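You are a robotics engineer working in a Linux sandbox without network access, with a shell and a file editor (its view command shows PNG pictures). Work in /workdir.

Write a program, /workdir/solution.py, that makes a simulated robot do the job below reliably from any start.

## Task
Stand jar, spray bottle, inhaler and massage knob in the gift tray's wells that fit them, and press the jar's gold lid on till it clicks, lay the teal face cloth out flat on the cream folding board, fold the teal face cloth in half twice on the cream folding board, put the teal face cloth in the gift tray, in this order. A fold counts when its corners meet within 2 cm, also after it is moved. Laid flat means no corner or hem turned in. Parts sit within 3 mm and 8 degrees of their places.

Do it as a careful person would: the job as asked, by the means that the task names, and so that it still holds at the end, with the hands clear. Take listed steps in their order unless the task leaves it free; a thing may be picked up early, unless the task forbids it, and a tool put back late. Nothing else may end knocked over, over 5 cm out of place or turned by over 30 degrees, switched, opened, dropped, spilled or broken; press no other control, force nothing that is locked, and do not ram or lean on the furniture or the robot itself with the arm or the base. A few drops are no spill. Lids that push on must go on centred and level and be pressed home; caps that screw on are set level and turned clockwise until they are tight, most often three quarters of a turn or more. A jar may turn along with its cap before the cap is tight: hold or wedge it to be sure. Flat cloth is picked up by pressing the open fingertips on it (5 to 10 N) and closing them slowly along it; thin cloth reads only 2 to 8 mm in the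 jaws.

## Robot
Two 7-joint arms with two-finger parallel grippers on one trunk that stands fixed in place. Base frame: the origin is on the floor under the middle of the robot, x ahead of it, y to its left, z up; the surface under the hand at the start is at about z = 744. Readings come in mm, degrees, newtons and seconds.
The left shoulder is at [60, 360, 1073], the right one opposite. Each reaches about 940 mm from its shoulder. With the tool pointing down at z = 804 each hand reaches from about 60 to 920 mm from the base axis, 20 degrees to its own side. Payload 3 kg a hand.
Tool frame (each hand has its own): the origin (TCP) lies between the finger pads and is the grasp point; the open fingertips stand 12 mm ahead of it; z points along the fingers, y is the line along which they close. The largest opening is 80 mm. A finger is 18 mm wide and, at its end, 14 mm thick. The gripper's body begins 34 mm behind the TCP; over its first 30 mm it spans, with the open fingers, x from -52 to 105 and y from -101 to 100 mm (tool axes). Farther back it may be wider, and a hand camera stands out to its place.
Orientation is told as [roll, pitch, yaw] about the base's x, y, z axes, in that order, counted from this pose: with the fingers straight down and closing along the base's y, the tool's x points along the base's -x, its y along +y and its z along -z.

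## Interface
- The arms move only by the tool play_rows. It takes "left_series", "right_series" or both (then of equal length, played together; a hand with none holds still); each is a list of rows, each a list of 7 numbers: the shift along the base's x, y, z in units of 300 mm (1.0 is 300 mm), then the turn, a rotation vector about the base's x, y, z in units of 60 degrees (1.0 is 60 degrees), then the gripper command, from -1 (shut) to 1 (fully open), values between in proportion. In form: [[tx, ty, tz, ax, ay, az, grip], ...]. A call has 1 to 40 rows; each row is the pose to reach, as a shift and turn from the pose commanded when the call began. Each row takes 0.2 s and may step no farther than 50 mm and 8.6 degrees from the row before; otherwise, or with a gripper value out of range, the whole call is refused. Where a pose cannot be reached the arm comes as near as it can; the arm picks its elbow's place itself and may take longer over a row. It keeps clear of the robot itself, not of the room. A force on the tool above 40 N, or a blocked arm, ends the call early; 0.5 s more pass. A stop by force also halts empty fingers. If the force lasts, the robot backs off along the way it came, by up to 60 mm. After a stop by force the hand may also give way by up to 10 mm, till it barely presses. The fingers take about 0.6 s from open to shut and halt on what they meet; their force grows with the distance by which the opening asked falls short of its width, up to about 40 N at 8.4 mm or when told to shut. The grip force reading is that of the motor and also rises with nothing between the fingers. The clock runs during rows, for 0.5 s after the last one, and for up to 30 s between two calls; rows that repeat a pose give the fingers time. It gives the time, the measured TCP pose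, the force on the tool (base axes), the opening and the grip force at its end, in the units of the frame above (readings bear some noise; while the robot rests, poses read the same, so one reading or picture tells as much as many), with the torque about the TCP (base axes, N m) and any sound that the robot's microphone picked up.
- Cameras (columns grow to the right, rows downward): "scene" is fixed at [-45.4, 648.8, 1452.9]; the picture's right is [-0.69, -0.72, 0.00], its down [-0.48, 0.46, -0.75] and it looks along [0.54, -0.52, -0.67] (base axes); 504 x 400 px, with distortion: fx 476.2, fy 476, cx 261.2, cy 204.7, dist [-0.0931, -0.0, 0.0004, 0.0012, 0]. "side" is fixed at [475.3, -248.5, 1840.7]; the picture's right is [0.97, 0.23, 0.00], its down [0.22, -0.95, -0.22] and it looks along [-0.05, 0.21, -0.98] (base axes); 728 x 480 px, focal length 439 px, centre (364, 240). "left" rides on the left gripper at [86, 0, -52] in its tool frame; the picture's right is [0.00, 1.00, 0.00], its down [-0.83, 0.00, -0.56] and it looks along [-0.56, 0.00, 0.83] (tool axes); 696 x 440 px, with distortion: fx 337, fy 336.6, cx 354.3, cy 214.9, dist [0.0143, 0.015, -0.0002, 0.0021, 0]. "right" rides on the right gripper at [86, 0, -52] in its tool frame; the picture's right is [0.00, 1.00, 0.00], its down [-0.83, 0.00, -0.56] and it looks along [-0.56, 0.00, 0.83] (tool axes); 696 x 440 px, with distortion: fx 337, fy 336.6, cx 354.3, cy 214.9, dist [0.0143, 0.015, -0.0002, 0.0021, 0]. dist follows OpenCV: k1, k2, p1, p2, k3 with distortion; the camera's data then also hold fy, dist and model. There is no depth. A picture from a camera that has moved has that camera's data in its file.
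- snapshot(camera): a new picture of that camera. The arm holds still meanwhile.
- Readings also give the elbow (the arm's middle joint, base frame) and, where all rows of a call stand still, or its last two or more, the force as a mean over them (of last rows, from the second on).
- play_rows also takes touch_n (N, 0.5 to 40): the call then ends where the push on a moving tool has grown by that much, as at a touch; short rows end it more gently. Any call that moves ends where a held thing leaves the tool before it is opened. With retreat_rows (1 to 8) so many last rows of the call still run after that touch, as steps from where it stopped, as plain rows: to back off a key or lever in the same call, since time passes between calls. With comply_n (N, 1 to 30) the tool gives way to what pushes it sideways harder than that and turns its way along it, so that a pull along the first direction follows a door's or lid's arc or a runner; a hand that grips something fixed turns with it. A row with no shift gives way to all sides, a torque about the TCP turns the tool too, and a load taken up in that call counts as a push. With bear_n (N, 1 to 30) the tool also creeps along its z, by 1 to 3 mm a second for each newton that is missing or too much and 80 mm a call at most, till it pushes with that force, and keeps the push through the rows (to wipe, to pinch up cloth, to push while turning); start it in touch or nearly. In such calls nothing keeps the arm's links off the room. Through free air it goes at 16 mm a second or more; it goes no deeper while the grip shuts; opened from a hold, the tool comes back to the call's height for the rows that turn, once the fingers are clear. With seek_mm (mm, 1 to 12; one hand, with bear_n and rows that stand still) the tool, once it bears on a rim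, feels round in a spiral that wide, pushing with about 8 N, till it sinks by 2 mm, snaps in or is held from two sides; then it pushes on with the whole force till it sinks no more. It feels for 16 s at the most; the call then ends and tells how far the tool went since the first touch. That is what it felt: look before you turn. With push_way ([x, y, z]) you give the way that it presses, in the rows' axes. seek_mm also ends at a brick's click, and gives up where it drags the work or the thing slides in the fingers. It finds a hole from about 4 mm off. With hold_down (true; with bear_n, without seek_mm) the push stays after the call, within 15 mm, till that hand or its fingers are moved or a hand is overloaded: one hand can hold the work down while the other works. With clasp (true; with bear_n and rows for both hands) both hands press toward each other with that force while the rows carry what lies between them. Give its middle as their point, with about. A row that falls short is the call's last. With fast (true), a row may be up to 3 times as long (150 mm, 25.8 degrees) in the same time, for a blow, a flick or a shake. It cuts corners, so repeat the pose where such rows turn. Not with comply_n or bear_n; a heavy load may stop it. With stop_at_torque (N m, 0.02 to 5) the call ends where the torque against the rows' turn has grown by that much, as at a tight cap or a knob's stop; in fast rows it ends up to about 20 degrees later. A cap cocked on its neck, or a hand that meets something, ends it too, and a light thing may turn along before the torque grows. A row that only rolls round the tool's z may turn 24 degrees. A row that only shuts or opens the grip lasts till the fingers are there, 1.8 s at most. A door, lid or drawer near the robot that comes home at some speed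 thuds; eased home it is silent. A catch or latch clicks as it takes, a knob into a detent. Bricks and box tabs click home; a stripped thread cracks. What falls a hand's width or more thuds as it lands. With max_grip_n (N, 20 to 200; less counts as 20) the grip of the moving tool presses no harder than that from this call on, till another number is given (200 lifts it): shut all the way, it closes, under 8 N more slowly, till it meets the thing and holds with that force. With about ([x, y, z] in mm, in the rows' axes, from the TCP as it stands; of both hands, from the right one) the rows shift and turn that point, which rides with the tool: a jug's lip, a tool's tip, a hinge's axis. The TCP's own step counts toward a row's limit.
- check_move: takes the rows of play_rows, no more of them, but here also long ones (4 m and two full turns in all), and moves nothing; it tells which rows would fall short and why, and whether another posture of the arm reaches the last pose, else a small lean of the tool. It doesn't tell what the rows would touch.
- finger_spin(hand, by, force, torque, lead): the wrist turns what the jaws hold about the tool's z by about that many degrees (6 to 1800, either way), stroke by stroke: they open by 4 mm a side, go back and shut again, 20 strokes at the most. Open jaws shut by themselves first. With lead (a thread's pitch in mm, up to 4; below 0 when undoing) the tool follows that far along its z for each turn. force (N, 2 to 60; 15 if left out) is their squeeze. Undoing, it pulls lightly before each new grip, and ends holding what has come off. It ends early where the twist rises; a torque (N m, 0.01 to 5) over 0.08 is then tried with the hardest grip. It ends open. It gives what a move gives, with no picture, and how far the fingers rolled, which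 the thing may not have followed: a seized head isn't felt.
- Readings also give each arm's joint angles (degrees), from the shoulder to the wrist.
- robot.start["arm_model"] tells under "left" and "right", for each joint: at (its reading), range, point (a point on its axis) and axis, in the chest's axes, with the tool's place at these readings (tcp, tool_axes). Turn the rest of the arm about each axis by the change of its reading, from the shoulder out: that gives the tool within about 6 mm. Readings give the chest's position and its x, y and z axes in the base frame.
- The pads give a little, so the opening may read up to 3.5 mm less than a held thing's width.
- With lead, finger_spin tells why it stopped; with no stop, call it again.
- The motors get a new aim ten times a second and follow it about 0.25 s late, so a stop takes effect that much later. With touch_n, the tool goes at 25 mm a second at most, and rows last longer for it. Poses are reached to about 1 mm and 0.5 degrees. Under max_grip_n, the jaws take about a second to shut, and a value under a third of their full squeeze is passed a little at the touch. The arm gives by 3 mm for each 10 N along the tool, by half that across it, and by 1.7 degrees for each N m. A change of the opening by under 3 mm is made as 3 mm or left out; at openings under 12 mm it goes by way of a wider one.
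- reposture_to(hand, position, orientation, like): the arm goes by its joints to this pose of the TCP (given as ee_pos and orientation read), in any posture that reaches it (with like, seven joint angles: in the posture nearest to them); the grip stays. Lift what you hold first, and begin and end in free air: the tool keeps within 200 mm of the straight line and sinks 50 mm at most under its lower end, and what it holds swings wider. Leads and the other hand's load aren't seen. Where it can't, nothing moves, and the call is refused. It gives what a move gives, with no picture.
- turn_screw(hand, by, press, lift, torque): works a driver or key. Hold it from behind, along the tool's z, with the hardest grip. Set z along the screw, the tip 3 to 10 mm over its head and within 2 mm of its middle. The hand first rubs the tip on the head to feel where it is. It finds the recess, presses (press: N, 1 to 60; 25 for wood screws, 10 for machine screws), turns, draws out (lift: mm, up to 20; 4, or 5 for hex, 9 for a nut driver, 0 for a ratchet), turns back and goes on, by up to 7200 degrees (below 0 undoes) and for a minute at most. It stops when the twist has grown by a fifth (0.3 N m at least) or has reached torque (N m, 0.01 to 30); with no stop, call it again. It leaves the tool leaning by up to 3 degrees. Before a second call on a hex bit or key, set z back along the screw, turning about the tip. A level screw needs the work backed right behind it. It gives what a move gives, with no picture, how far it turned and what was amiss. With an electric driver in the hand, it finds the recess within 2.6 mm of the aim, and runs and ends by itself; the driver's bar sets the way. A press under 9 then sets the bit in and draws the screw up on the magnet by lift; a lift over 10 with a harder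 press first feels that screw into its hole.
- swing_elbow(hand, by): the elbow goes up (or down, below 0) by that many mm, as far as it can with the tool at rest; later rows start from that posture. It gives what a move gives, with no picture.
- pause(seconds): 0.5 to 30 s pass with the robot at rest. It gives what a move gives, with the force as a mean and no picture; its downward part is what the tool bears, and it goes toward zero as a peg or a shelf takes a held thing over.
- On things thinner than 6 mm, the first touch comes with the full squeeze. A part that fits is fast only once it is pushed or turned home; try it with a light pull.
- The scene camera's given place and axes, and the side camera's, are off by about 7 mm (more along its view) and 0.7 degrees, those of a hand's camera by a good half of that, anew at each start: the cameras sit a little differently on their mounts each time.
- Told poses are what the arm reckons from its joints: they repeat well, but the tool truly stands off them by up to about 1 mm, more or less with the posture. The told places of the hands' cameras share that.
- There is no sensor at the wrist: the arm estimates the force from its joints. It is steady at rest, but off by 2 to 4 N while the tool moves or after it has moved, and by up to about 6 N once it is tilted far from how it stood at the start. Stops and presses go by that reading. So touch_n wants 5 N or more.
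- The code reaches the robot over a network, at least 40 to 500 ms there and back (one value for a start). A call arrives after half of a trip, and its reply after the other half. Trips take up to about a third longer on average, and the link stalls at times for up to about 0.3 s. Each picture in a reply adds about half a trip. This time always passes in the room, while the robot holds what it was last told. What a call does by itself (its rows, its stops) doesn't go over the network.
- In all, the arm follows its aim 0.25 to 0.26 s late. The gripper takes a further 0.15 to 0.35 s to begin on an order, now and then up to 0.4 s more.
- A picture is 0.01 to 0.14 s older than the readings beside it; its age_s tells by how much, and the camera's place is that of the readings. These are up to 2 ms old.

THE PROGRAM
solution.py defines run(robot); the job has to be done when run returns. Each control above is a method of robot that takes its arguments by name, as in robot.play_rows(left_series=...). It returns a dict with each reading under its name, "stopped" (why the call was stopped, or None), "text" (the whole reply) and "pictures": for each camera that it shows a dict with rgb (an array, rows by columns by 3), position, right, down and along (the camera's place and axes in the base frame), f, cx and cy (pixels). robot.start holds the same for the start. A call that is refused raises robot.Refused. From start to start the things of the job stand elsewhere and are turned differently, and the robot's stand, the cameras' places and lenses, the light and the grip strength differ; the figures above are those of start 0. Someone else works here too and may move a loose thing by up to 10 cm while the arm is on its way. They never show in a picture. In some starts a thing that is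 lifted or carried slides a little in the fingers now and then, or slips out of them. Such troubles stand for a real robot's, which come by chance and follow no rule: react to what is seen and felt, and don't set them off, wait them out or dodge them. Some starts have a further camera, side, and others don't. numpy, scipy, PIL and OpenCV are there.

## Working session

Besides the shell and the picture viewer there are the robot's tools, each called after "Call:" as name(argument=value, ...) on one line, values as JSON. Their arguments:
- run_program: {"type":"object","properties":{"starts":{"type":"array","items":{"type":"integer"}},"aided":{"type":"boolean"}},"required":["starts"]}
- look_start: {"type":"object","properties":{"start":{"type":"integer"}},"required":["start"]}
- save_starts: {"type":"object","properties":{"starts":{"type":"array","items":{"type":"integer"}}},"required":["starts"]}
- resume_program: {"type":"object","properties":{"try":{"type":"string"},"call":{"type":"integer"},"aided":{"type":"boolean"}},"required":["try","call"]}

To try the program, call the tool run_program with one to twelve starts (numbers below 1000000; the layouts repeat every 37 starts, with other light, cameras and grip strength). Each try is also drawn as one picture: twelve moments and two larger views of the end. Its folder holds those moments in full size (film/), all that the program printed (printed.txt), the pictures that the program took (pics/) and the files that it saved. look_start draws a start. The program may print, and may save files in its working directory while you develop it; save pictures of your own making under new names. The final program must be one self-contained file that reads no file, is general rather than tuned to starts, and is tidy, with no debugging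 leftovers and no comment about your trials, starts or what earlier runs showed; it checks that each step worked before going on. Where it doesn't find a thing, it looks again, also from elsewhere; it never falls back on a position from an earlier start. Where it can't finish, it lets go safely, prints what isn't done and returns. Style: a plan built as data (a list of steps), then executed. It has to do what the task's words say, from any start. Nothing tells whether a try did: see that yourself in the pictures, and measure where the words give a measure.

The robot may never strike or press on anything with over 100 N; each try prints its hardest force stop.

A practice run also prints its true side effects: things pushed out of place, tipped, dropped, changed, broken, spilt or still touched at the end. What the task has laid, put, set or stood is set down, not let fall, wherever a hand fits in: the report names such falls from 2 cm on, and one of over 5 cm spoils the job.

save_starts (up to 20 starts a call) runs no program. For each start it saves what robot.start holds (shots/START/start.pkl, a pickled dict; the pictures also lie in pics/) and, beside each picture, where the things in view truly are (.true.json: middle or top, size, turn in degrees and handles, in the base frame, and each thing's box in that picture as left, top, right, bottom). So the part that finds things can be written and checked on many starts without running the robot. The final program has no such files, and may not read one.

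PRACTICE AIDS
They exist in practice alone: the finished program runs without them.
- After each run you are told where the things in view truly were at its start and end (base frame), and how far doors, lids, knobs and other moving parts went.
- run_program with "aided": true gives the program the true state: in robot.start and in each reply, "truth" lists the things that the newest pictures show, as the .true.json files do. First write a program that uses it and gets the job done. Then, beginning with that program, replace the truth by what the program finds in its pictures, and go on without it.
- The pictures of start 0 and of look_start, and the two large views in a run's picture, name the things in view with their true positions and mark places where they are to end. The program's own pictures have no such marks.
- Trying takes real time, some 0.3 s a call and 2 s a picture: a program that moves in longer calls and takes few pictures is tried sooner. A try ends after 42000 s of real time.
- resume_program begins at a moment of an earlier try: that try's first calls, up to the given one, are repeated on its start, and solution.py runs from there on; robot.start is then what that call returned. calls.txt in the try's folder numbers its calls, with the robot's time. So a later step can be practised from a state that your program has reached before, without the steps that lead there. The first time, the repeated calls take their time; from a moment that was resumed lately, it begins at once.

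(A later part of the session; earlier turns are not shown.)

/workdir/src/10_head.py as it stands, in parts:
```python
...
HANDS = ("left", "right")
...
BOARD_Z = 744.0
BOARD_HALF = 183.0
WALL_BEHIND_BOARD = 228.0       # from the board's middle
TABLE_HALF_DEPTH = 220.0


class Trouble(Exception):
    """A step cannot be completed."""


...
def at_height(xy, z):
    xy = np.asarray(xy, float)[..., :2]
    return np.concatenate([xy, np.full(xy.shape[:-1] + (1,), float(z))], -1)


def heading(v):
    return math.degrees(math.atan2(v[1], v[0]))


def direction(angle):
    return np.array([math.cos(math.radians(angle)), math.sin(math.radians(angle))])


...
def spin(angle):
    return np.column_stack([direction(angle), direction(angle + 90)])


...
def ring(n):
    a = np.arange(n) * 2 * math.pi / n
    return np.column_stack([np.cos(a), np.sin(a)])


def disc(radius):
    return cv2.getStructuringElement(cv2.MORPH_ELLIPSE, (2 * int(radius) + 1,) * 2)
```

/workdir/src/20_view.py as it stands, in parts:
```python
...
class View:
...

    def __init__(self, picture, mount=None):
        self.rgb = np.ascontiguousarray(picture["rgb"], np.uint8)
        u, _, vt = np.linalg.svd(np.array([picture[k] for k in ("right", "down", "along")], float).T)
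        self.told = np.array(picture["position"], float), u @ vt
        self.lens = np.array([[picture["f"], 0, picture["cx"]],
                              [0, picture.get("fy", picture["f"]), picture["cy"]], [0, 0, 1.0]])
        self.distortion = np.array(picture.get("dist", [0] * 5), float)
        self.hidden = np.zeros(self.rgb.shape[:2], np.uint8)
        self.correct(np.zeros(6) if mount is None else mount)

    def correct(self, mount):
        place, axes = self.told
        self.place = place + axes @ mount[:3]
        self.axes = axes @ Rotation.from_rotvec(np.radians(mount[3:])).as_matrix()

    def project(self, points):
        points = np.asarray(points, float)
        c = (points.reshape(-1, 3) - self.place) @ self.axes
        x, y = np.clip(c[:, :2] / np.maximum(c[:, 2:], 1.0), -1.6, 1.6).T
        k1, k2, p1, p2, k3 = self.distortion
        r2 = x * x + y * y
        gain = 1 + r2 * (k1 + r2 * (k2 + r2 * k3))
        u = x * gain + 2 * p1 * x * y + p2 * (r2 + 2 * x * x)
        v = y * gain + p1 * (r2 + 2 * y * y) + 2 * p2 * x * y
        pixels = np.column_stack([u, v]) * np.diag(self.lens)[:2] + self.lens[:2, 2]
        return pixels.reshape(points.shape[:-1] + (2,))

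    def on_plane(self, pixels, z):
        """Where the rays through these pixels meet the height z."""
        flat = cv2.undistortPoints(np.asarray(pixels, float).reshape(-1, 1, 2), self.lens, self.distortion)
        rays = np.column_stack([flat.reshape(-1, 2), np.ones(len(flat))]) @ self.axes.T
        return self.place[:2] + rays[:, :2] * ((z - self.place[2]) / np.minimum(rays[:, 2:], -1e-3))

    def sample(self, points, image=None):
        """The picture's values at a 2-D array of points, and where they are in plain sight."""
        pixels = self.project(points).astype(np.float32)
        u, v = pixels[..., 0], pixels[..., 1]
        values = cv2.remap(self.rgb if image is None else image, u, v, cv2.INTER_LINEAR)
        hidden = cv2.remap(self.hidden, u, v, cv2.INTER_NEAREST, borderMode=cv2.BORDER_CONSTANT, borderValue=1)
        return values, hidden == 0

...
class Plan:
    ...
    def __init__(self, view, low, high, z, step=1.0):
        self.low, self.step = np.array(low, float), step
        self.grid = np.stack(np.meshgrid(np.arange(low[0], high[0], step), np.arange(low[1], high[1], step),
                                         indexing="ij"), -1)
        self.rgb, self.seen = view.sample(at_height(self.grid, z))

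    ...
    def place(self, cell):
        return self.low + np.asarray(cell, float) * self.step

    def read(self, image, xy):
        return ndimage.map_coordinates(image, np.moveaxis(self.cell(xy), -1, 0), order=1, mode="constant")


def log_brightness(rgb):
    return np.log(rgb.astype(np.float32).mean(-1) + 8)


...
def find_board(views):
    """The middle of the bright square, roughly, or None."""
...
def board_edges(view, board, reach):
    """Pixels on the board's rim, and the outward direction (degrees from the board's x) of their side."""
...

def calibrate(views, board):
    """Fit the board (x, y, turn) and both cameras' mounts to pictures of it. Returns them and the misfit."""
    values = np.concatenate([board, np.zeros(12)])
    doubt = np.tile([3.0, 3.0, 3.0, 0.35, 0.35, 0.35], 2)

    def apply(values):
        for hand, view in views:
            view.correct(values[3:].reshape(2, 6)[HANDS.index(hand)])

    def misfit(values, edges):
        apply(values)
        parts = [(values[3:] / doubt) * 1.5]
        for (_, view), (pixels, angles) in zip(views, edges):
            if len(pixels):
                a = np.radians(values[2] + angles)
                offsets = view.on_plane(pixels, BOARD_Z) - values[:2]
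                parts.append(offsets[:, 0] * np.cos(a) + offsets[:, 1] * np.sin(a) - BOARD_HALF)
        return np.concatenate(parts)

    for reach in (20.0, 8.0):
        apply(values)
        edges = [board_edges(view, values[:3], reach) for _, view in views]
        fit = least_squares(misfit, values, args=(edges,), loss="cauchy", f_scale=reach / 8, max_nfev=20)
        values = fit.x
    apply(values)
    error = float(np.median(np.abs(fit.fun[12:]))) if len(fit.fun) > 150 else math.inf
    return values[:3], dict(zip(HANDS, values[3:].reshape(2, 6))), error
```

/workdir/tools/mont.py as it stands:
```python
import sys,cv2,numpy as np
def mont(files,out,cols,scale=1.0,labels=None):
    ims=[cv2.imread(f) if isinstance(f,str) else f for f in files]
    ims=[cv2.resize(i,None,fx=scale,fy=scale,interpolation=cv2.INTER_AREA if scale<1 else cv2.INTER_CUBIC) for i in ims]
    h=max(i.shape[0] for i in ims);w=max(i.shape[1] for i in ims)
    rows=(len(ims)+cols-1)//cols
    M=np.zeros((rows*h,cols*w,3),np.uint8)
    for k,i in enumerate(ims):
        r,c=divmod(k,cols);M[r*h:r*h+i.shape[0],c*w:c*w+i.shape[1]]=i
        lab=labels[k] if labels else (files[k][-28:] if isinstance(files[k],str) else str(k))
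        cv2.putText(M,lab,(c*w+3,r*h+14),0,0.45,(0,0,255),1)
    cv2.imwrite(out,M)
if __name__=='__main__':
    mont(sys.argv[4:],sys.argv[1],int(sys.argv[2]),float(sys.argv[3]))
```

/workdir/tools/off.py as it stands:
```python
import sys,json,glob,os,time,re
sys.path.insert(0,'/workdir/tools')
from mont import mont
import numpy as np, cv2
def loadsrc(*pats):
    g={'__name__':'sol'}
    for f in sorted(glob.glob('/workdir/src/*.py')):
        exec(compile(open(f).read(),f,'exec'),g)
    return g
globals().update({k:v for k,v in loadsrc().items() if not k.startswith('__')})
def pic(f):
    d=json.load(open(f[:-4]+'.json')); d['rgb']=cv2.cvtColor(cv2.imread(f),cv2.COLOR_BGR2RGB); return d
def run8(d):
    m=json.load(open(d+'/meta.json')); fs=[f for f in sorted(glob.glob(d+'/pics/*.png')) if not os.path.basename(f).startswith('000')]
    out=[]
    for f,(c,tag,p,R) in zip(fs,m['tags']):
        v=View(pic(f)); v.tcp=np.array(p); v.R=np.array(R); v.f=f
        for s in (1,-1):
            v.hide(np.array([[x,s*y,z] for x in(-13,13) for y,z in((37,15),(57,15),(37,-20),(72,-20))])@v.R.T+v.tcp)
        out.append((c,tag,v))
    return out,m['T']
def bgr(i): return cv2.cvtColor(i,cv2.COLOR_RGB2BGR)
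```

View /workdir/scratch/m1.png

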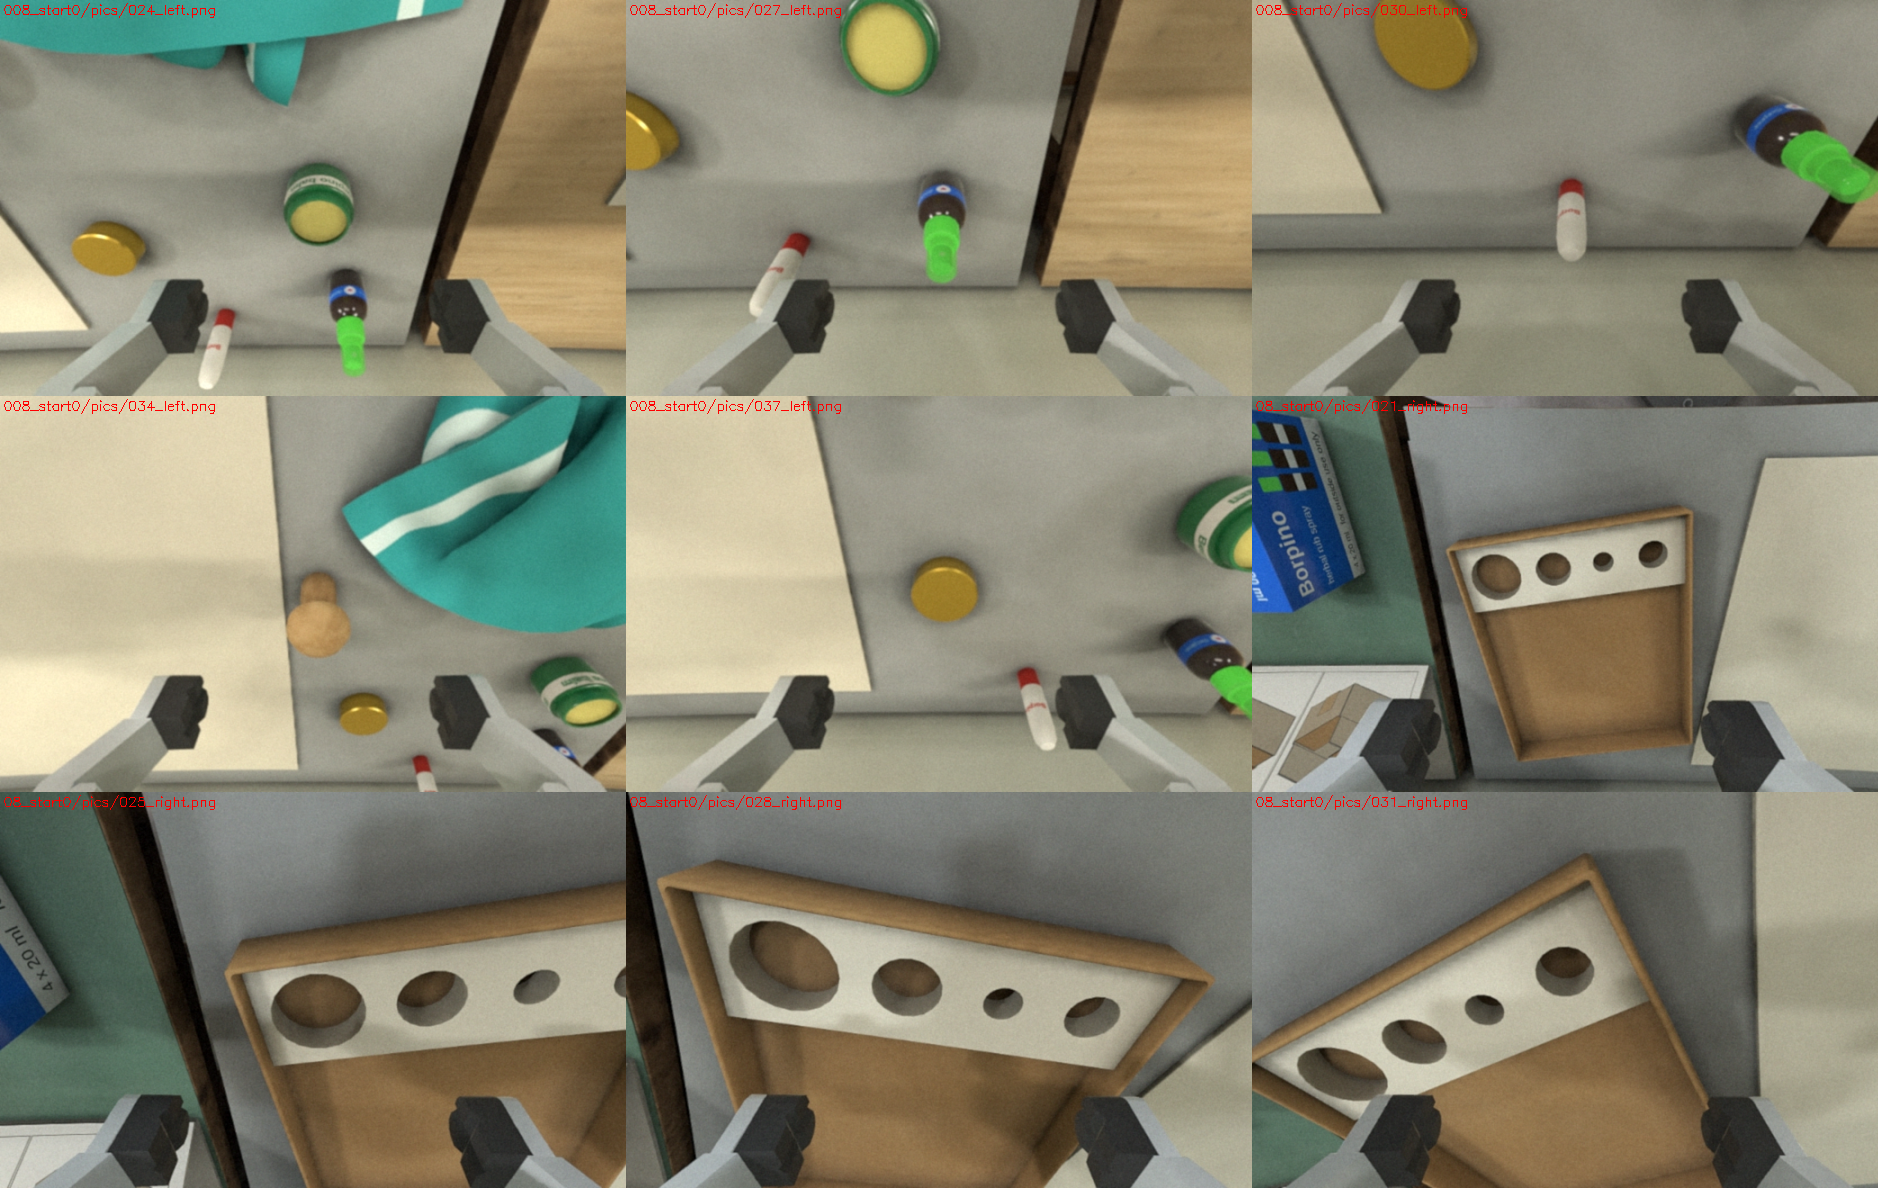

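```bash
cd /workdir; python3 - <<'E'
import re
s=open('src/20_view.py').read()
i=s.index('def calibrate(')
s=s[:i]+'''def calibrate(views, board):
    """Fit one camera's mount and the board (x, y, turn) to pictures of the board. Returns them and the misfit."""
    expected = np.array([0, 0, 0, 0, 0, 0, *board, EDGE_BLOOM])
    doubt = np.array([3, 3, 6, 0.35, 0.35, 0.35, 20, 20, 0.5, 0.4])

    def misfit(values, edges):
        parts = [(values - expected) / doubt]
        for view, (pixels, angles) in zip(views, edges):
            view.correct(values[:6])
            if len(pixels):
                a = np.radians(values[8] + angles)
                x, y = (view.on_plane(pixels, BOARD_Z) - values[6:8]).T
                parts.append(x * np.cos(a) + y * np.sin(a) - BOARD_HALF - values[9])
        return np.concatenate(parts)

    values = expected
    for reach in (20.0, 8.0):
        edges = [board_edges(view, values[6:9], reach) for view in views]
        fit = least_squares(misfit, values, args=(edges,), loss="cauchy", f_scale=reach / 8, max_nfev=20)
        values = fit.x
        left_over = np.abs(misfit(values, edges)[len(values):])
    return values[:6], values[6:9], float(np.median(left_over)) if len(left_over) > 100 else math.inf
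'''
s=s.replace('''    def __init__(self, picture, mount=None):''','''    def __init__(self, picture, mount=None):''')
open('src/20_view.py','w').write(s)
s=open('src/10_head.py').read()
s=s.replace("BOARD_HALF = 183.0\n","BOARD_HALF = 183.0\nEDGE_BLOOM = 1.6                # the bright board looks this much wider\n")
open('src/10_head.py','w').write(s)
E
cat >> tools/off.py <<'E'
_cache={}
def cal8(d):
    vs,T=run8(d)
    b=find_board([v for c,tag,v in vs if tag=='survey'])
    Bs={}
    for h in HANDS:
        V=[v for c,tag,v in vs if c==h and tag in('survey','cal')]
        off=np.mean([v.told[0]-v.tcp-v.R@[86,0,-52] for v in V],0)
        for c,tag,v in vs:
            if c==h: v.told=(v.told[0]-off,v.told[1]); v.correct(np.zeros(6))
        m,Bs[h],e=calibrate(V,np.r_[b,0])
        for c,tag,v in vs:
            if c==h: v.correct(m); v.mount=m
    return vs,T,Bs
E
cat > scratch/t5.py <<'E'
import sys; sys.path.insert(0,'/workdir/tools')
from off import *
np.set_printoptions(precision=2,suppress=True,linewidth=200)
ims=[]
for d in sorted(glob.glob('runs/008*')):
    vs,T,Bs=cal8(d)
    tb=np.r_[T['cream folding board']['top'][:2],0]
    print(d,Bs['left']-tb,Bs['right']-tb,[v.mount for c,t,v in vs[:2]],T['brown gift tray']['centre'],T['brown gift tray']['yaw'],{k:v for k,v in T['gift tray'].items() if k!='name'})
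    tr=T['brown gift tray']; S=spin(tr['yaw'])
    g=np.stack(np.meshgrid(np.arange(60,145,.25),np.arange(-115,115,.25),indexing='ij'),-1)[...,::-1]
    for c,tag,v in [x for x in vs if x[1]=='wells'][::4]:
        ims.append(bgr(v.sample(at_height(g@S.T+tr['centre'][:2],760))[0]))
mont(ims[:8],'scratch/m1.png',2)
E
python3 scratch/t5.py
```

```text
runs/008_start0 [-1.13  0.54  0.07] [ 0.8   0.4  -0.25] [array([ 0.63,  1.87, -8.85, -0.18,  0.06,  0.06]), array([ 0.22, -0.96,  9.34,  0.01, -0.16,  0.02])] [522.0, -301.0, 755.0] 99.0 {'top': [554.0, -296.0, 744.0], 'size': [196.0, 194.0], 'yaw': 99.0}
runs/008_start1 [1.18 0.01 0.15] [ 0.66 -0.59  0.07] [array([-0.91, -4.06,  3.88, -0.34,  0.42, -0.5 ]), array([ 0.76, -0.85,  4.89, -0.31, -0.19, -0.05])] [689.0, -291.0, 755.0] -91.0 {'top': [656.0, -290.0, 744.0], 'size': [196.0, 194.0], 'yaw': -91.0}
runs/008_start11 [0.14 0.41 0.15] [-0.79  0.08  0.31] [array([ 1.34,  2.25, -4.98,  0.3 , -0.3 ,  0.1 ]), array([ 0.11, -4.21,  0.83, -0.12,  0.07, -0.1 ])] [694.0, -301.0, 755.0] 81.0 {'top': [727.0, -306.0, 744.0], 'size': [196.0, 194.0], 'yaw': 81.0}
runs/008_start14 [ 0.8  -0.16  0.28] [ 0.66 -0.19  0.  ] [array([ 2.95,  0.24,  0.06,  0.12, -0.19, -0.07]), array([-3.83,  5.81,  2.98, -0.06, -0.28,  0.1 ])] [560.0, 12.0, 755.0] -86.0 {'top': [528.0, 10.0, 744.0], 'size': [196.0, 194.0], 'yaw': -86.0}
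runs/008_start26 [-0.03 -0.22 -0.09] [ 3.67 -0.57 -0.09] [array([ 0.49, -2.73, -0.68, -0.24, -0.27, -0.07]), array([-4.32,  2.82,  1.38,  0.14,  0.34, -0.33])] [666.0, -44.0, 755.0] -89.0 {'top': [634.0, -45.0, 744.0], 'size': [196.0, 194.0], 'yaw': -89.0}
runs/008_start28 [0.43 0.52 0.04] [0.59 0.19 0.02] [array([-1.29, -1.01, -1.42, -0.27, -0.11, -0.25]), array([-6.33,  1.99, -2.74, -0.21,  0.13, -0.05])] [589.0, -294.0, 755.0] -85.0 {'top': [557.0, -297.0, 744.0], 'size': [196.0, 194.0], 'yaw': -85.0}
runs/008_start5 [-0.66 -1.97 -0.03] [ 0.56 -0.22  0.29] [array([-0.19, -0.45, -6.86, -0.08,  0.19, -0.14]), array([ 1.96,  0.85,  3.07,  0.18,  0.16, -0.14])] [678.0, -305.0, 755.0] -101.0 {'top': [646.0, -299.0, 744.0], 'size': [196.0, 194.0], 'yaw': -101.0}
runs/008_start8 [ 0.42 -0.42 -0.06] [ 0.57 -0.61 -0.03] [array([ 2.7 , -0.98,  6.89, -0.12, -0.16, -0.39]), array([-0.47, -0.17, -2.85, -0.05, -0.29, -0.17])] [593.0, -208.0, 755.0] -99.0 {'top': [561.0, -203.0, 744.0], 'size': [196.0, 194.0], 'yaw': -99.0}
```

View /workdir/scratch/m1.png

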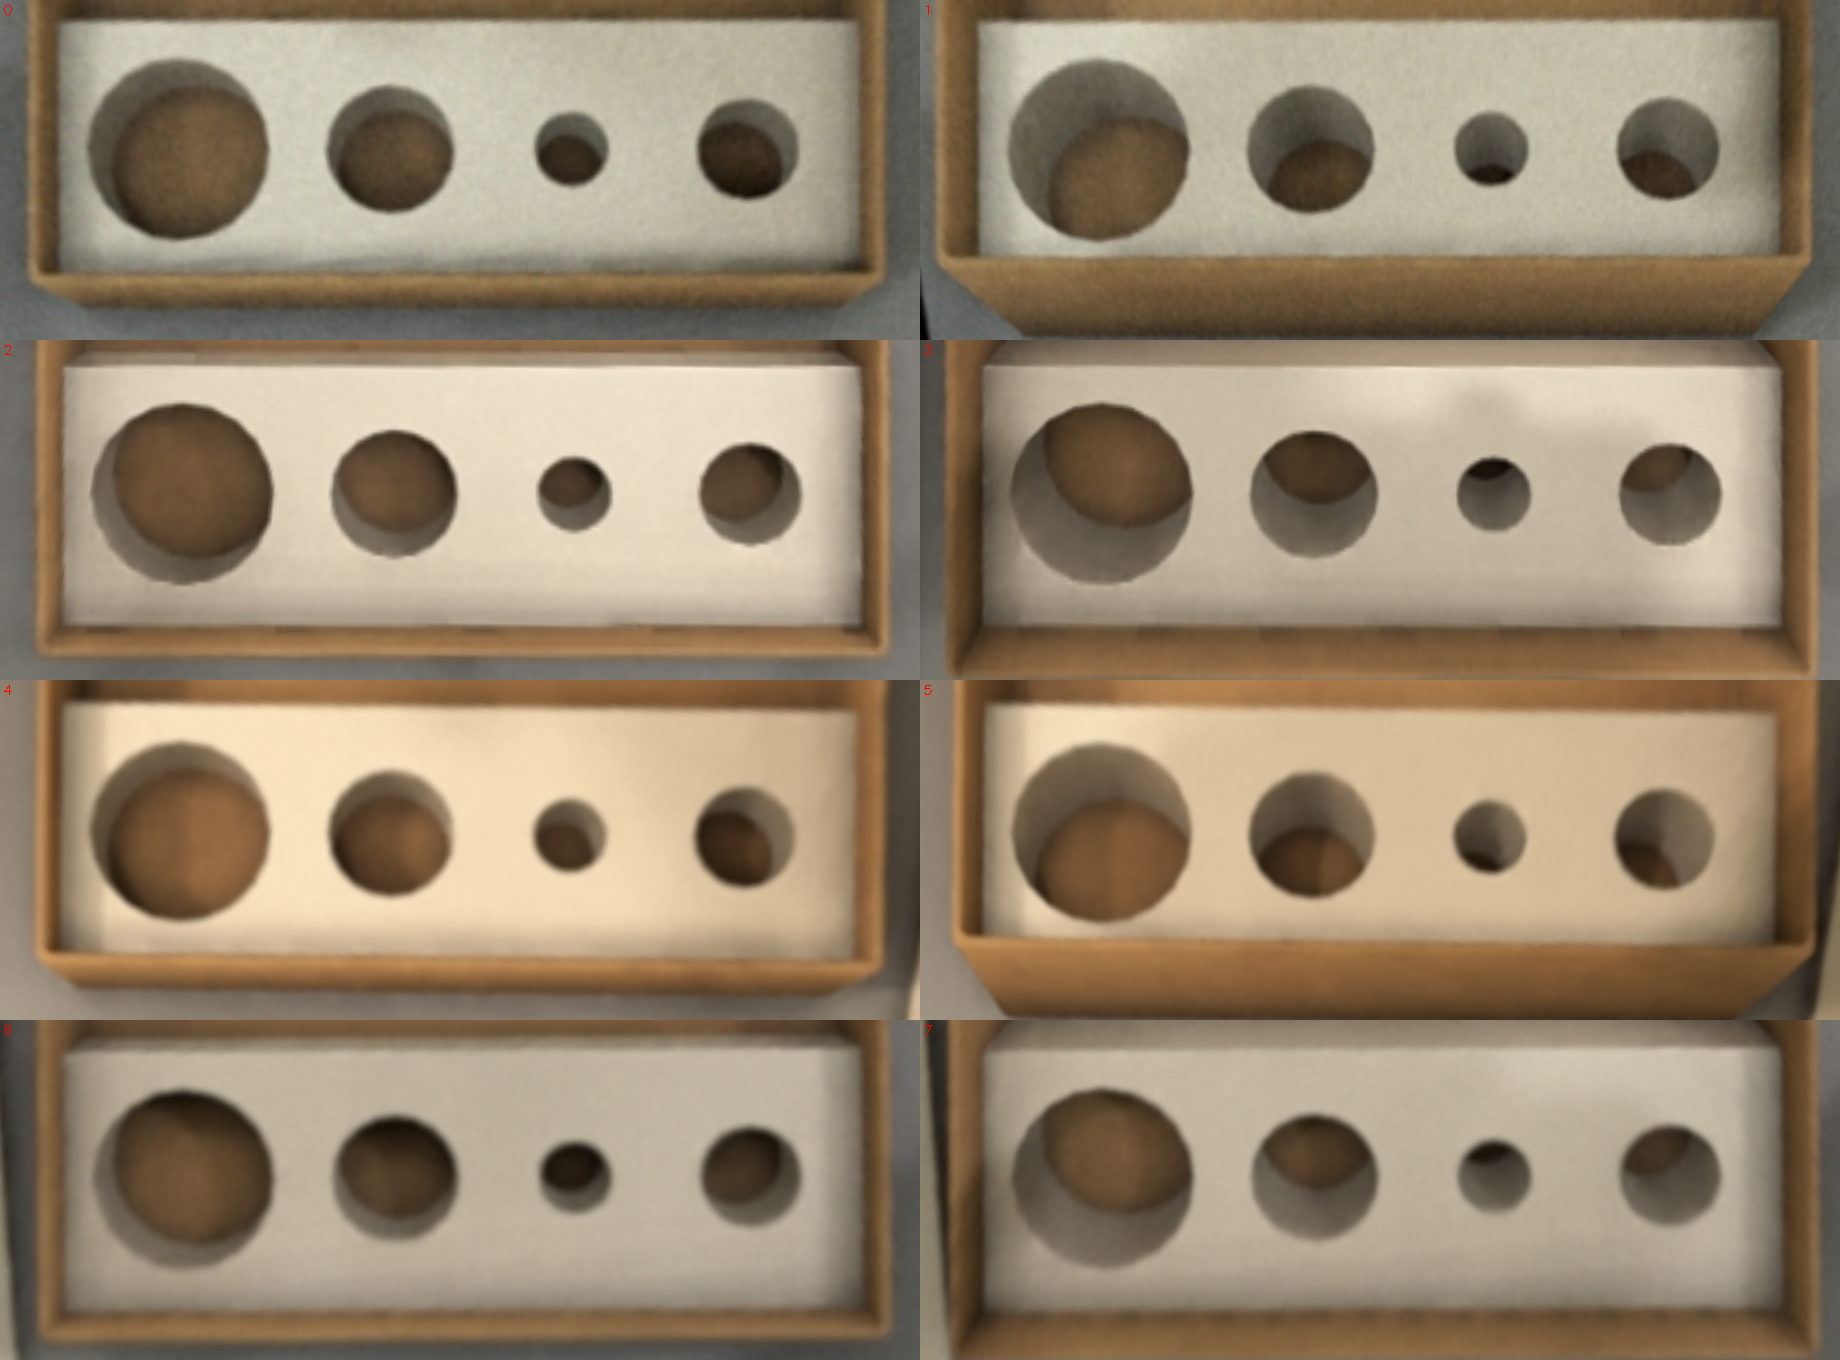

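```bash
cd /workdir; cat > scratch/t6.py <<'E'
import sys; sys.path.insert(0,'/workdir/tools')
from off import *
ims=[]
for d in sorted(glob.glob('runs/008*'))[:4]:
    vs,T=run8(d)
    for c,tag,v in [x for x in vs if x[1]=='cal'][1:6:2]:
        ims.append(bgr(v.rgb[280:440,120:580]))
mont(ims,'scratch/m1.png',3,1.4)
E
python3 scratch/t6.py
```

```text
(no output)
```

View /workdir/scratch/m1.png

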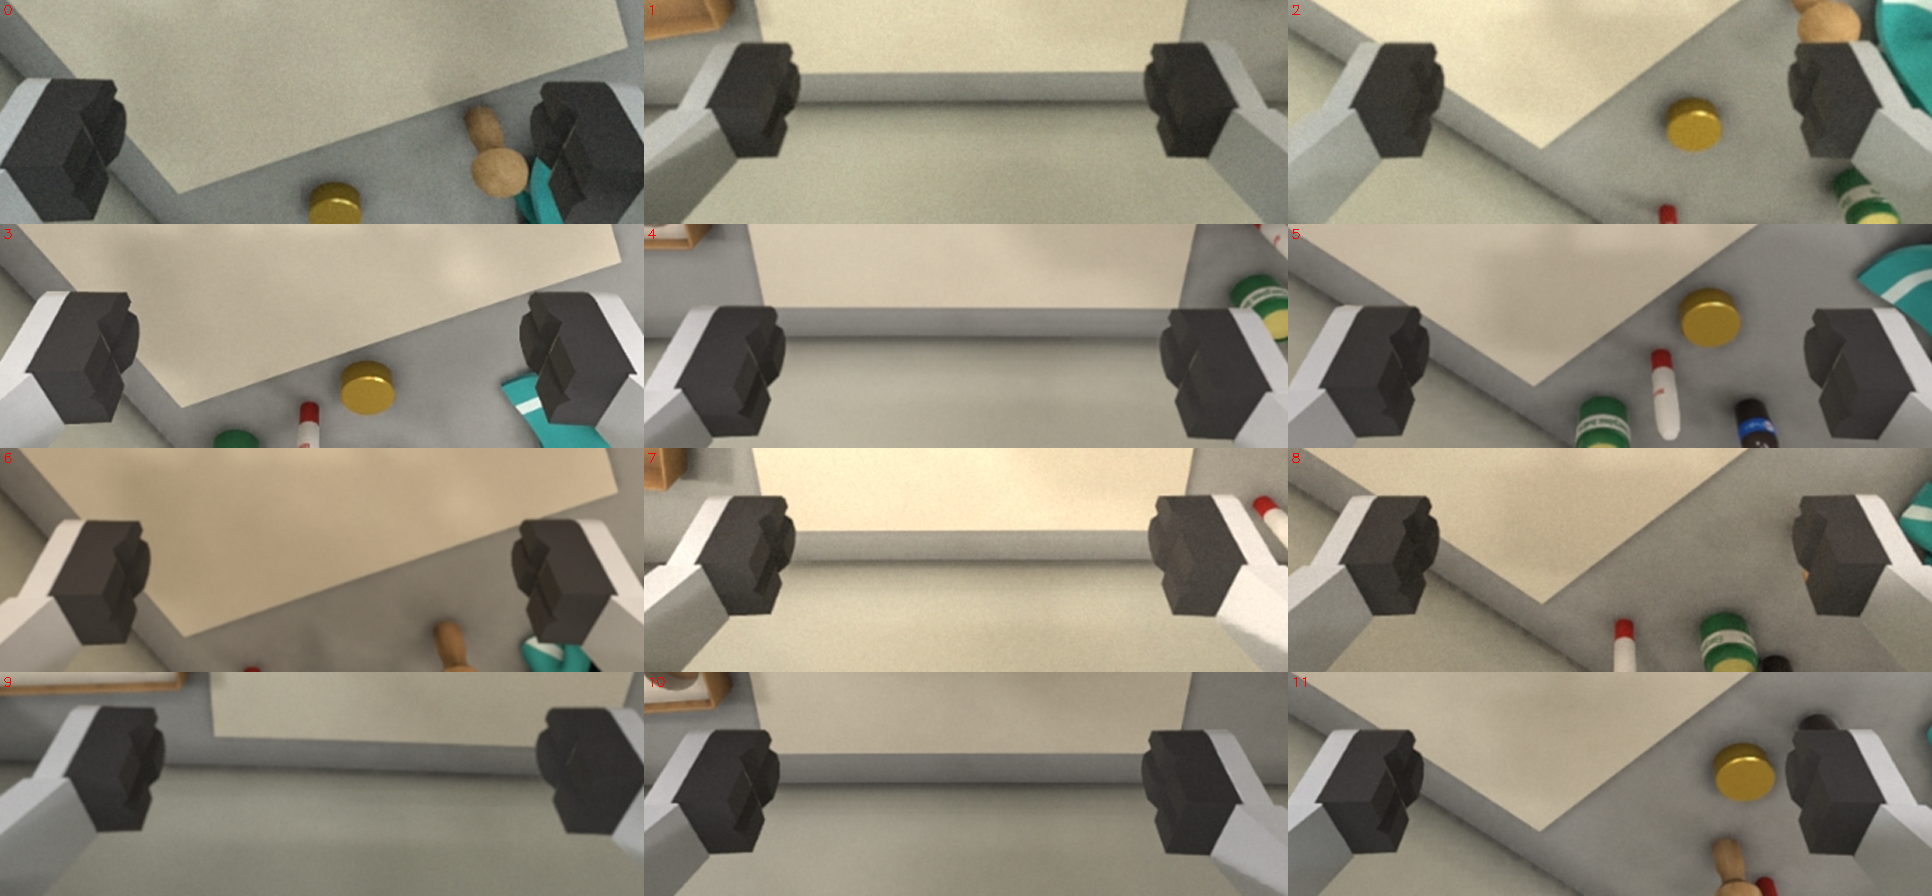

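```bash
cd /workdir; cat >> src/20_view.py <<'E'


def find_pads(views):
    """The middles (pixels) of the open fingers' dark pads, which stay put from picture to picture, or None."""
    level = np.median([log_brightness(view.rgb) for view in views], 0).astype(np.float32)
    level = cv2.GaussianBlur(level, (0, 0), 1.0)
    found = []
    for side in (-1, 1):
        u, v = np.round(views[0].project(views[0].tool_point(PAD_SPOT * (1, side, 1)))).astype(int)
        left, top = max(u - 90, 0), v - 100
        window = level[top:v + 100, left:u + 90]
        smooth = cv2.blur(window, (25, 25))
        seed = np.unravel_index(smooth.argmin(), smooth.shape)
        dark = window < (smooth[seed] + np.percentile(window, 60)) / 2
        labels = ndimage.label(cv2.morphologyEx(dark.astype(np.uint8), cv2.MORPH_OPEN, disc(4)))[0]
        rows, columns = np.nonzero((labels == labels[seed]) & (labels > 0))
        if not 2500 < len(rows) < 9000:
            return None
        found.append([left + columns.mean(), top + rows.mean()])
    return np.array(found)
E
python3 - <<'E'
s=open('/workdir/src/10_head.py').read()
s=s.replace("TABLE_HALF_DEPTH = 220.0\n","TABLE_HALF_DEPTH = 220.0\n\n# Measures of a hand, in its tool frame.\nCAMERA_SPOT = np.array([86.0, 0.0, -52.0])\nPAD_SPOT = np.array([5.0, 45.0, 0.0])       # the middle of what the camera sees of an open finger's pad\n")
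open('/workdir/src/10_head.py','w').write(s)
s=open('/workdir/src/20_view.py').read()
s=s.replace('''    def project(self, points):''','''    def tool_point(self, point):
        return self.tcp + self.R @ point

    def project(self, points):''')
open('/workdir/src/20_view.py','w').write(s)
E
cat > scratch/t6.py <<'E'
import sys; sys.path.insert(0,'/workdir/tools')
from off import *
np.set_printoptions(precision=2,suppress=True,linewidth=200)
D=[]
for d in sorted(glob.glob('runs/008*')):
    vs,T,Bs=cal8(d)
    for h in HANDS:
        V=[v for c,tag,v in vs if c==h and tag in('survey','cal')]
        px=find_pads(V)
        allv=[v for c,tag,v in vs if c==h]
        print(d[-7:],h,px.ravel(),(find_pads(allv)-px).ravel(),(find_pads(V[1:2])-px).ravel() if find_pads(V[1:2]) is not None else None)
        D.append((V,px))
def mis(p): return np.concatenate([np.mean([v.project(np.array([v.tool_point(p*(1,s,1)) for s in(-1,1)])) for v in V],0)-px for V,px in D]).ravel()
f=least_squares(mis,[5,45,0.],loss='soft_l1',f_scale=3); print(f.x); print(f.fun.reshape(-1,4))
E
python3 scratch/t6.py
```

```text
_start0 left [200.08 350.29 507.74 350.3 ] [-0.14 -0.11 -0.12 -0.32] [-0.17  0.09  0.33 -0.08]
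_start0 right [168.44 385.92 540.24 387.82] [0.09 0.16 0.04 0.26] [-0.05  0.07  0.2   0.28]
_start1 left [184.69 383.79 524.63 385.69] [-0.04 -0.    0.01 -0.1 ] [-0.08  0.05  2.97 -7.49]
_start1 right [182.11 374.04 528.49 374.51] [ 0.01 -0.14 -0.07 -0.11] [ 0.09 -0.06 -0.08 -0.31]
start11 left [194.79 355.5  512.32 355.73] [-0.04 -0.14 -0.09 -0.5 ] [ 0.08  0.1  -0.19 -0.52]
start11 right [193.56 374.91 519.3  373.9 ] [ 0.01  0.21 -0.01 -0.01] [ 0.01 -0.21 -0.04 -0.08]
start14 left [181.41 364.01 507.89 364.35] [-0.08 -0.05 -0.22 -0.12] [-0.03 -0.19 -0.1  -0.04]
start14 right [204.5  347.74 540.27 348.82] [-0.05  0.09 -0.14 -0.08] [ 0.03 -0.07 -0.16 -0.  ]
start26 left [192.6  367.14 517.61 369.97] [-0.09 -0.06 -0.02 -0.16] [-0.06  0.04 -0.03 -0.09]
start26 right [206.38 360.95 531.69 363.33] [ 0.09  0.15  0.03 -0.06] [ 0.07 -0.07 -0.08  0.03]
start28 left [198.84 365.   522.91 366.57] [-0.02 -0.    0.06 -0.07] [-0.07  0.08 -2.59 -0.51]
start28 right [218.89 351.7  537.23 351.99] [ 0.07 -0.13 -0.13 -0.01] [-0.13  0.16 -7.11  0.76]
_start5 left [204.22 355.61 507.82 355.99] [-0.2  -0.26 -0.06 -0.47] [-0.06 -0.17 -0.17 -0.63]
_start5 right [174.71 371.35 517.83 371.14] [ 0.2   0.14 -0.21 -0.4 ] [-0.06 -0.1  -0.16 -0.21]
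_start8 left [164.81 377.54 519.46 381.7 ] [-0.03 -0.   -0.07 -0.15] [-0.03  0.03 -0.21 -0.23]
_start8 right [196.8  363.13 519.17 365.04] [ 0.08 -0.13 -0.19 -0.21] [-0.06 -0.06 -0.06 -0.13]
[-5.92 47.89  5.08]
[[ 1.74 -4.13 -4.83 -3.72]
 [ 4.42 -0.39 -3.07 -0.71]
 [-2.03 -0.95  0.17 -0.27]
 [-1.2   0.17 -1.91  1.29]
 [ 1.24 -2.49 -2.84 -2.04]
 [-5.95  5.96  0.35  7.98]
 [ 0.34  1.09  3.23  2.25]
 [-3.13  0.67  0.36  0.93]
 [-0.77  4.53  0.58  4.16]
 [-6.9  -2.87  2.14 -2.72]
 [-1.48 -0.62 -1.65 -0.12]
 [-3.48  2.1  -2.24  2.1 ]
 [-3.97  0.15 -0.51  1.16]
 [ 1.79 -2.84 -0.85 -1.12]
 [ 3.53  0.85  2.91 -0.04]
 [ 1.86 -2.2  -0.85 -1.82]]
```

```bash
cd /workdir; ls runs/009_start25/pics; tail -5 runs/009_start25/printed.txt; python3 tools/mont.py scratch/m1.png 3 0.9 $(ls runs/009_start25/pics/*.png | grep -v 000_ | head -9)
```

```text
000_left.json
000_left.png
000_right.json
000_right.png
000_scene.json
000_scene.png
000_side.json
000_side.png
002_right.json
002_right.png
005_right.json
005_right.png
007_right.json
007_right.png
```

View /workdir/scratch/m1.png

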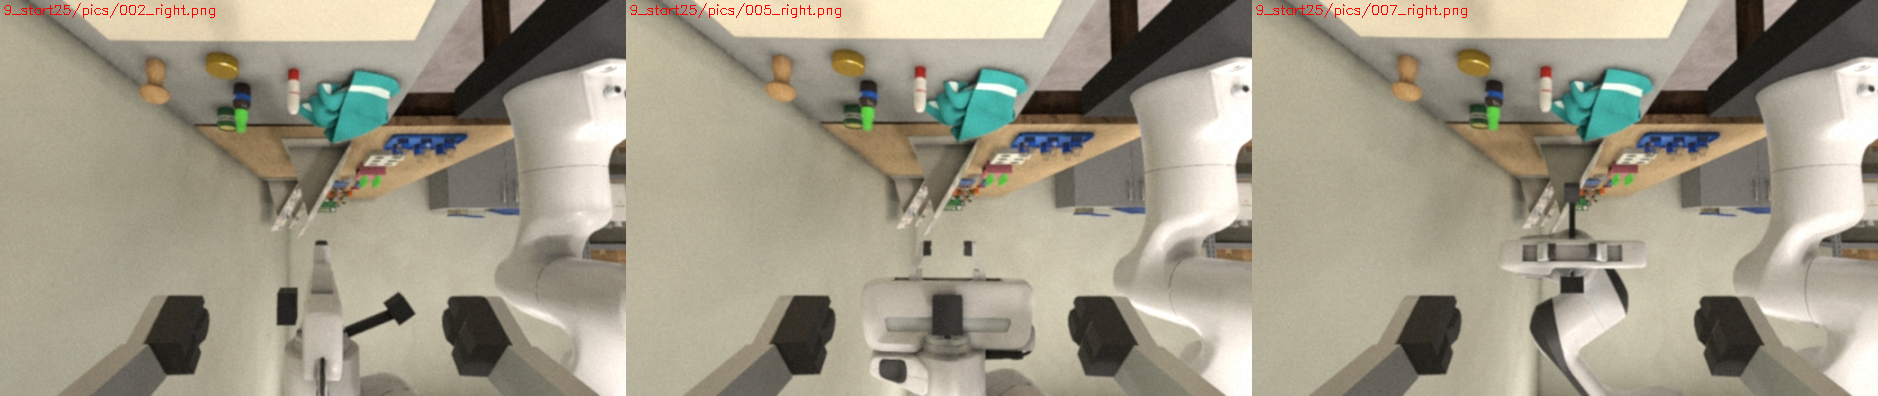

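```bash
cd /workdir; cat > scratch/t7.py <<'E'
import sys; sys.path.insert(0,'/workdir/tools')
from off import *
import collections
np.set_printoptions(precision=2,suppress=True,linewidth=200)
S=collections.defaultdict(list)
def feat(v,pts):
    val,seen=v.sample(np.array(pts,float)[None])
    if seen.mean()<.9: return None
    c=np.log(np.median(val[0],0)+8.); return np.array([c[0]-c[1],c[2]-c[1],c.mean()])
for d in sorted(glob.glob('runs/008*')):
    vs,T,Bs=cal8(d); B=Bs['left'][:2]
    for h in HANDS:
        F=[feat(v,at_height(B+100*ring(20),744)) for c,tag,v in vs if c==h and tag in('cal','survey')]
        F=np.array([f for f in F if f is not None]); w=F.mean(0); print(d[-7:],h,w,F.std(0))
        for c,tag,v in vs:
            if c!=h: continue
            def add(n,p):
                f=feat(v,p)
                if f is not None: S[n].append(f-w)
            P=lambda n:np.array(T[n]['centre'][:2])
            def side(n,r,z): 
                a=heading(v.place[:2]-P(n)); return [np.r_[P(n)+r*direction(a+k),z] for k in range(-50,51,10)]
            if h=='left' and tag not in('cal',):
                add('balm',at_height(P('green balm jar')+8*ring(9),776)); add('jar rim',at_height(P('green balm jar')+18.5*ring(19),778))
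                add('lid',at_height(P('gold lid')+12*ring(9),756)); add('knob',at_height(P('wooden massage knob')+8*ring(9),796))
                add('cap',at_height(P('sealed spray bottle')+3*ring(9),815)); add('inh top',at_height(P('white inhaler stick')+3*ring(9),803))
                if tag in T:
                    if tag=='white inhaler stick': add('inh base',side(tag,8,747)); add('inh side',side(tag,8,770))
                    if tag=='gold lid': add('lid side',side(tag,22,748))
                    if tag=='wooden massage knob': add('knob side',side(tag,12,748))
                    if tag=='green balm jar': add('jar side',side(tag,22,744))
                    if tag=='sealed spray bottle': add('bottle side',side(tag,15,746));add('bottle label',side(tag,15,761))
                add('table',at_height(B+[200,0]+[[0,k] for k in range(-150,150,20)],740))
            if h=='right' and tag!='cal':
                t=T['brown gift tray']; R=spin(t['yaw'])
                add('tray',at_height(np.array(T['gift tray']['top'][:2])+40*ring(12),744)); add('insert',at_height(np.array([[u,75] for u in range(-80,80,10)])@R.T+t['centre'][:2],760))
for k,v in S.items(): v=np.array(v); print(f'{k:12s}',len(v),np.median(v,0),np.percentile(v,5,0),np.percentile(v,95,0))
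E
python3 scratch/t7.py
```

```text
_start0 left [ 0.05 -0.17  5.42] [0.   0.01 0.04]
_start0 right [ 0.02 -0.13  5.17] [0.   0.   0.02]
_start1 left [ 0.07 -0.12  5.27] [0.   0.   0.03]
_start1 right [ 0.06 -0.12  5.26] [0.   0.   0.02]
start11 left [ 0.06 -0.17  5.4 ] [0.03 0.   0.07]
start11 right [ 0.11 -0.2   5.22] [0.   0.   0.03]
start14 left [ 0.07 -0.13  5.22] [0.   0.   0.09]
start14 right [ 0.05 -0.14  5.13] [0.   0.   0.04]
start26 left [ 0.03 -0.13  5.35] [0.01 0.   0.03]
start26 right [ 0.01 -0.11  5.24] [0.   0.   0.06]
start28 left [ 0.04 -0.14  5.3 ] [0.   0.   0.06]
start28 right [ 0.07 -0.15  5.13] [0.   0.   0.06]
_start5 left [-0.05 -0.09  5.45] [0.   0.   0.03]
_start5 right [-0.06 -0.1   5.21] [0.   0.   0.03]
_start8 left [-0.   -0.06  5.31] [0.   0.   0.05]
_start8 right [ 0.02 -0.08  5.31] [0.   0.   0.04]
balm         42 [ 0.02 -0.42 -0.33] [ 0.02 -0.45 -0.44] [ 0.05 -0.4  -0.18]
jar rim      40 [-0.41 -0.29 -0.94] [-0.57 -0.35 -1.05] [-0.14 -0.17 -0.67]
lid          43 [ 0.17 -0.82 -0.83] [ 0.13 -0.86 -0.99] [ 0.2  -0.68 -0.62]
knob         37 [ 0.17 -0.24 -0.44] [ 0.14 -0.27 -0.62] [ 0.2  -0.21 -0.3 ]
cap          31 [-0.77 -0.8  -0.64] [-0.83 -0.86 -0.76] [-0.72 -0.74 -0.5 ]
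inh top      35 [-0.02  0.06 -0.06] [-0.03  0.04 -0.25] [0.01 0.08 0.14]
table        1 [-0.05  0.07 -0.4 ] [-0.05  0.07 -0.4 ] [-0.05  0.07 -0.4 ]
jar side     8 [-0.31 -0.14 -1.16] [-0.4  -0.17 -1.3 ] [-0.2  -0.03 -0.97]
bottle side  8 [-0.01  0.07 -1.02] [-0.03  0.03 -1.22] [-0.01  0.09 -0.95]
bottle label 8 [-0.49  0.66 -0.92] [-0.61  0.58 -1.08] [-0.32  0.74 -0.72]
inh base     8 [ 0.99 -0.01 -1.39] [ 0.95 -0.03 -1.45] [ 1.05  0.02 -1.28]
inh side     8 [-0.02  0.07 -0.25] [-0.03  0.06 -0.32] [ 0.    0.08 -0.16]
knob side    8 [ 0.19 -0.24 -0.87] [ 0.16 -0.26 -1.01] [ 0.2  -0.22 -0.72]
lid side     8 [ 0.14 -0.59 -1.05] [ 0.1  -0.63 -1.13] [ 0.16 -0.42 -0.96]
tray         14 [ 0.19 -0.27 -0.41] [ 0.18 -0.29 -0.51] [ 0.21 -0.26 -0.26]
insert       38 [-0.    0.01  0.09] [-0.01 -0.   -0.09] [0.01 0.03 0.19]
```

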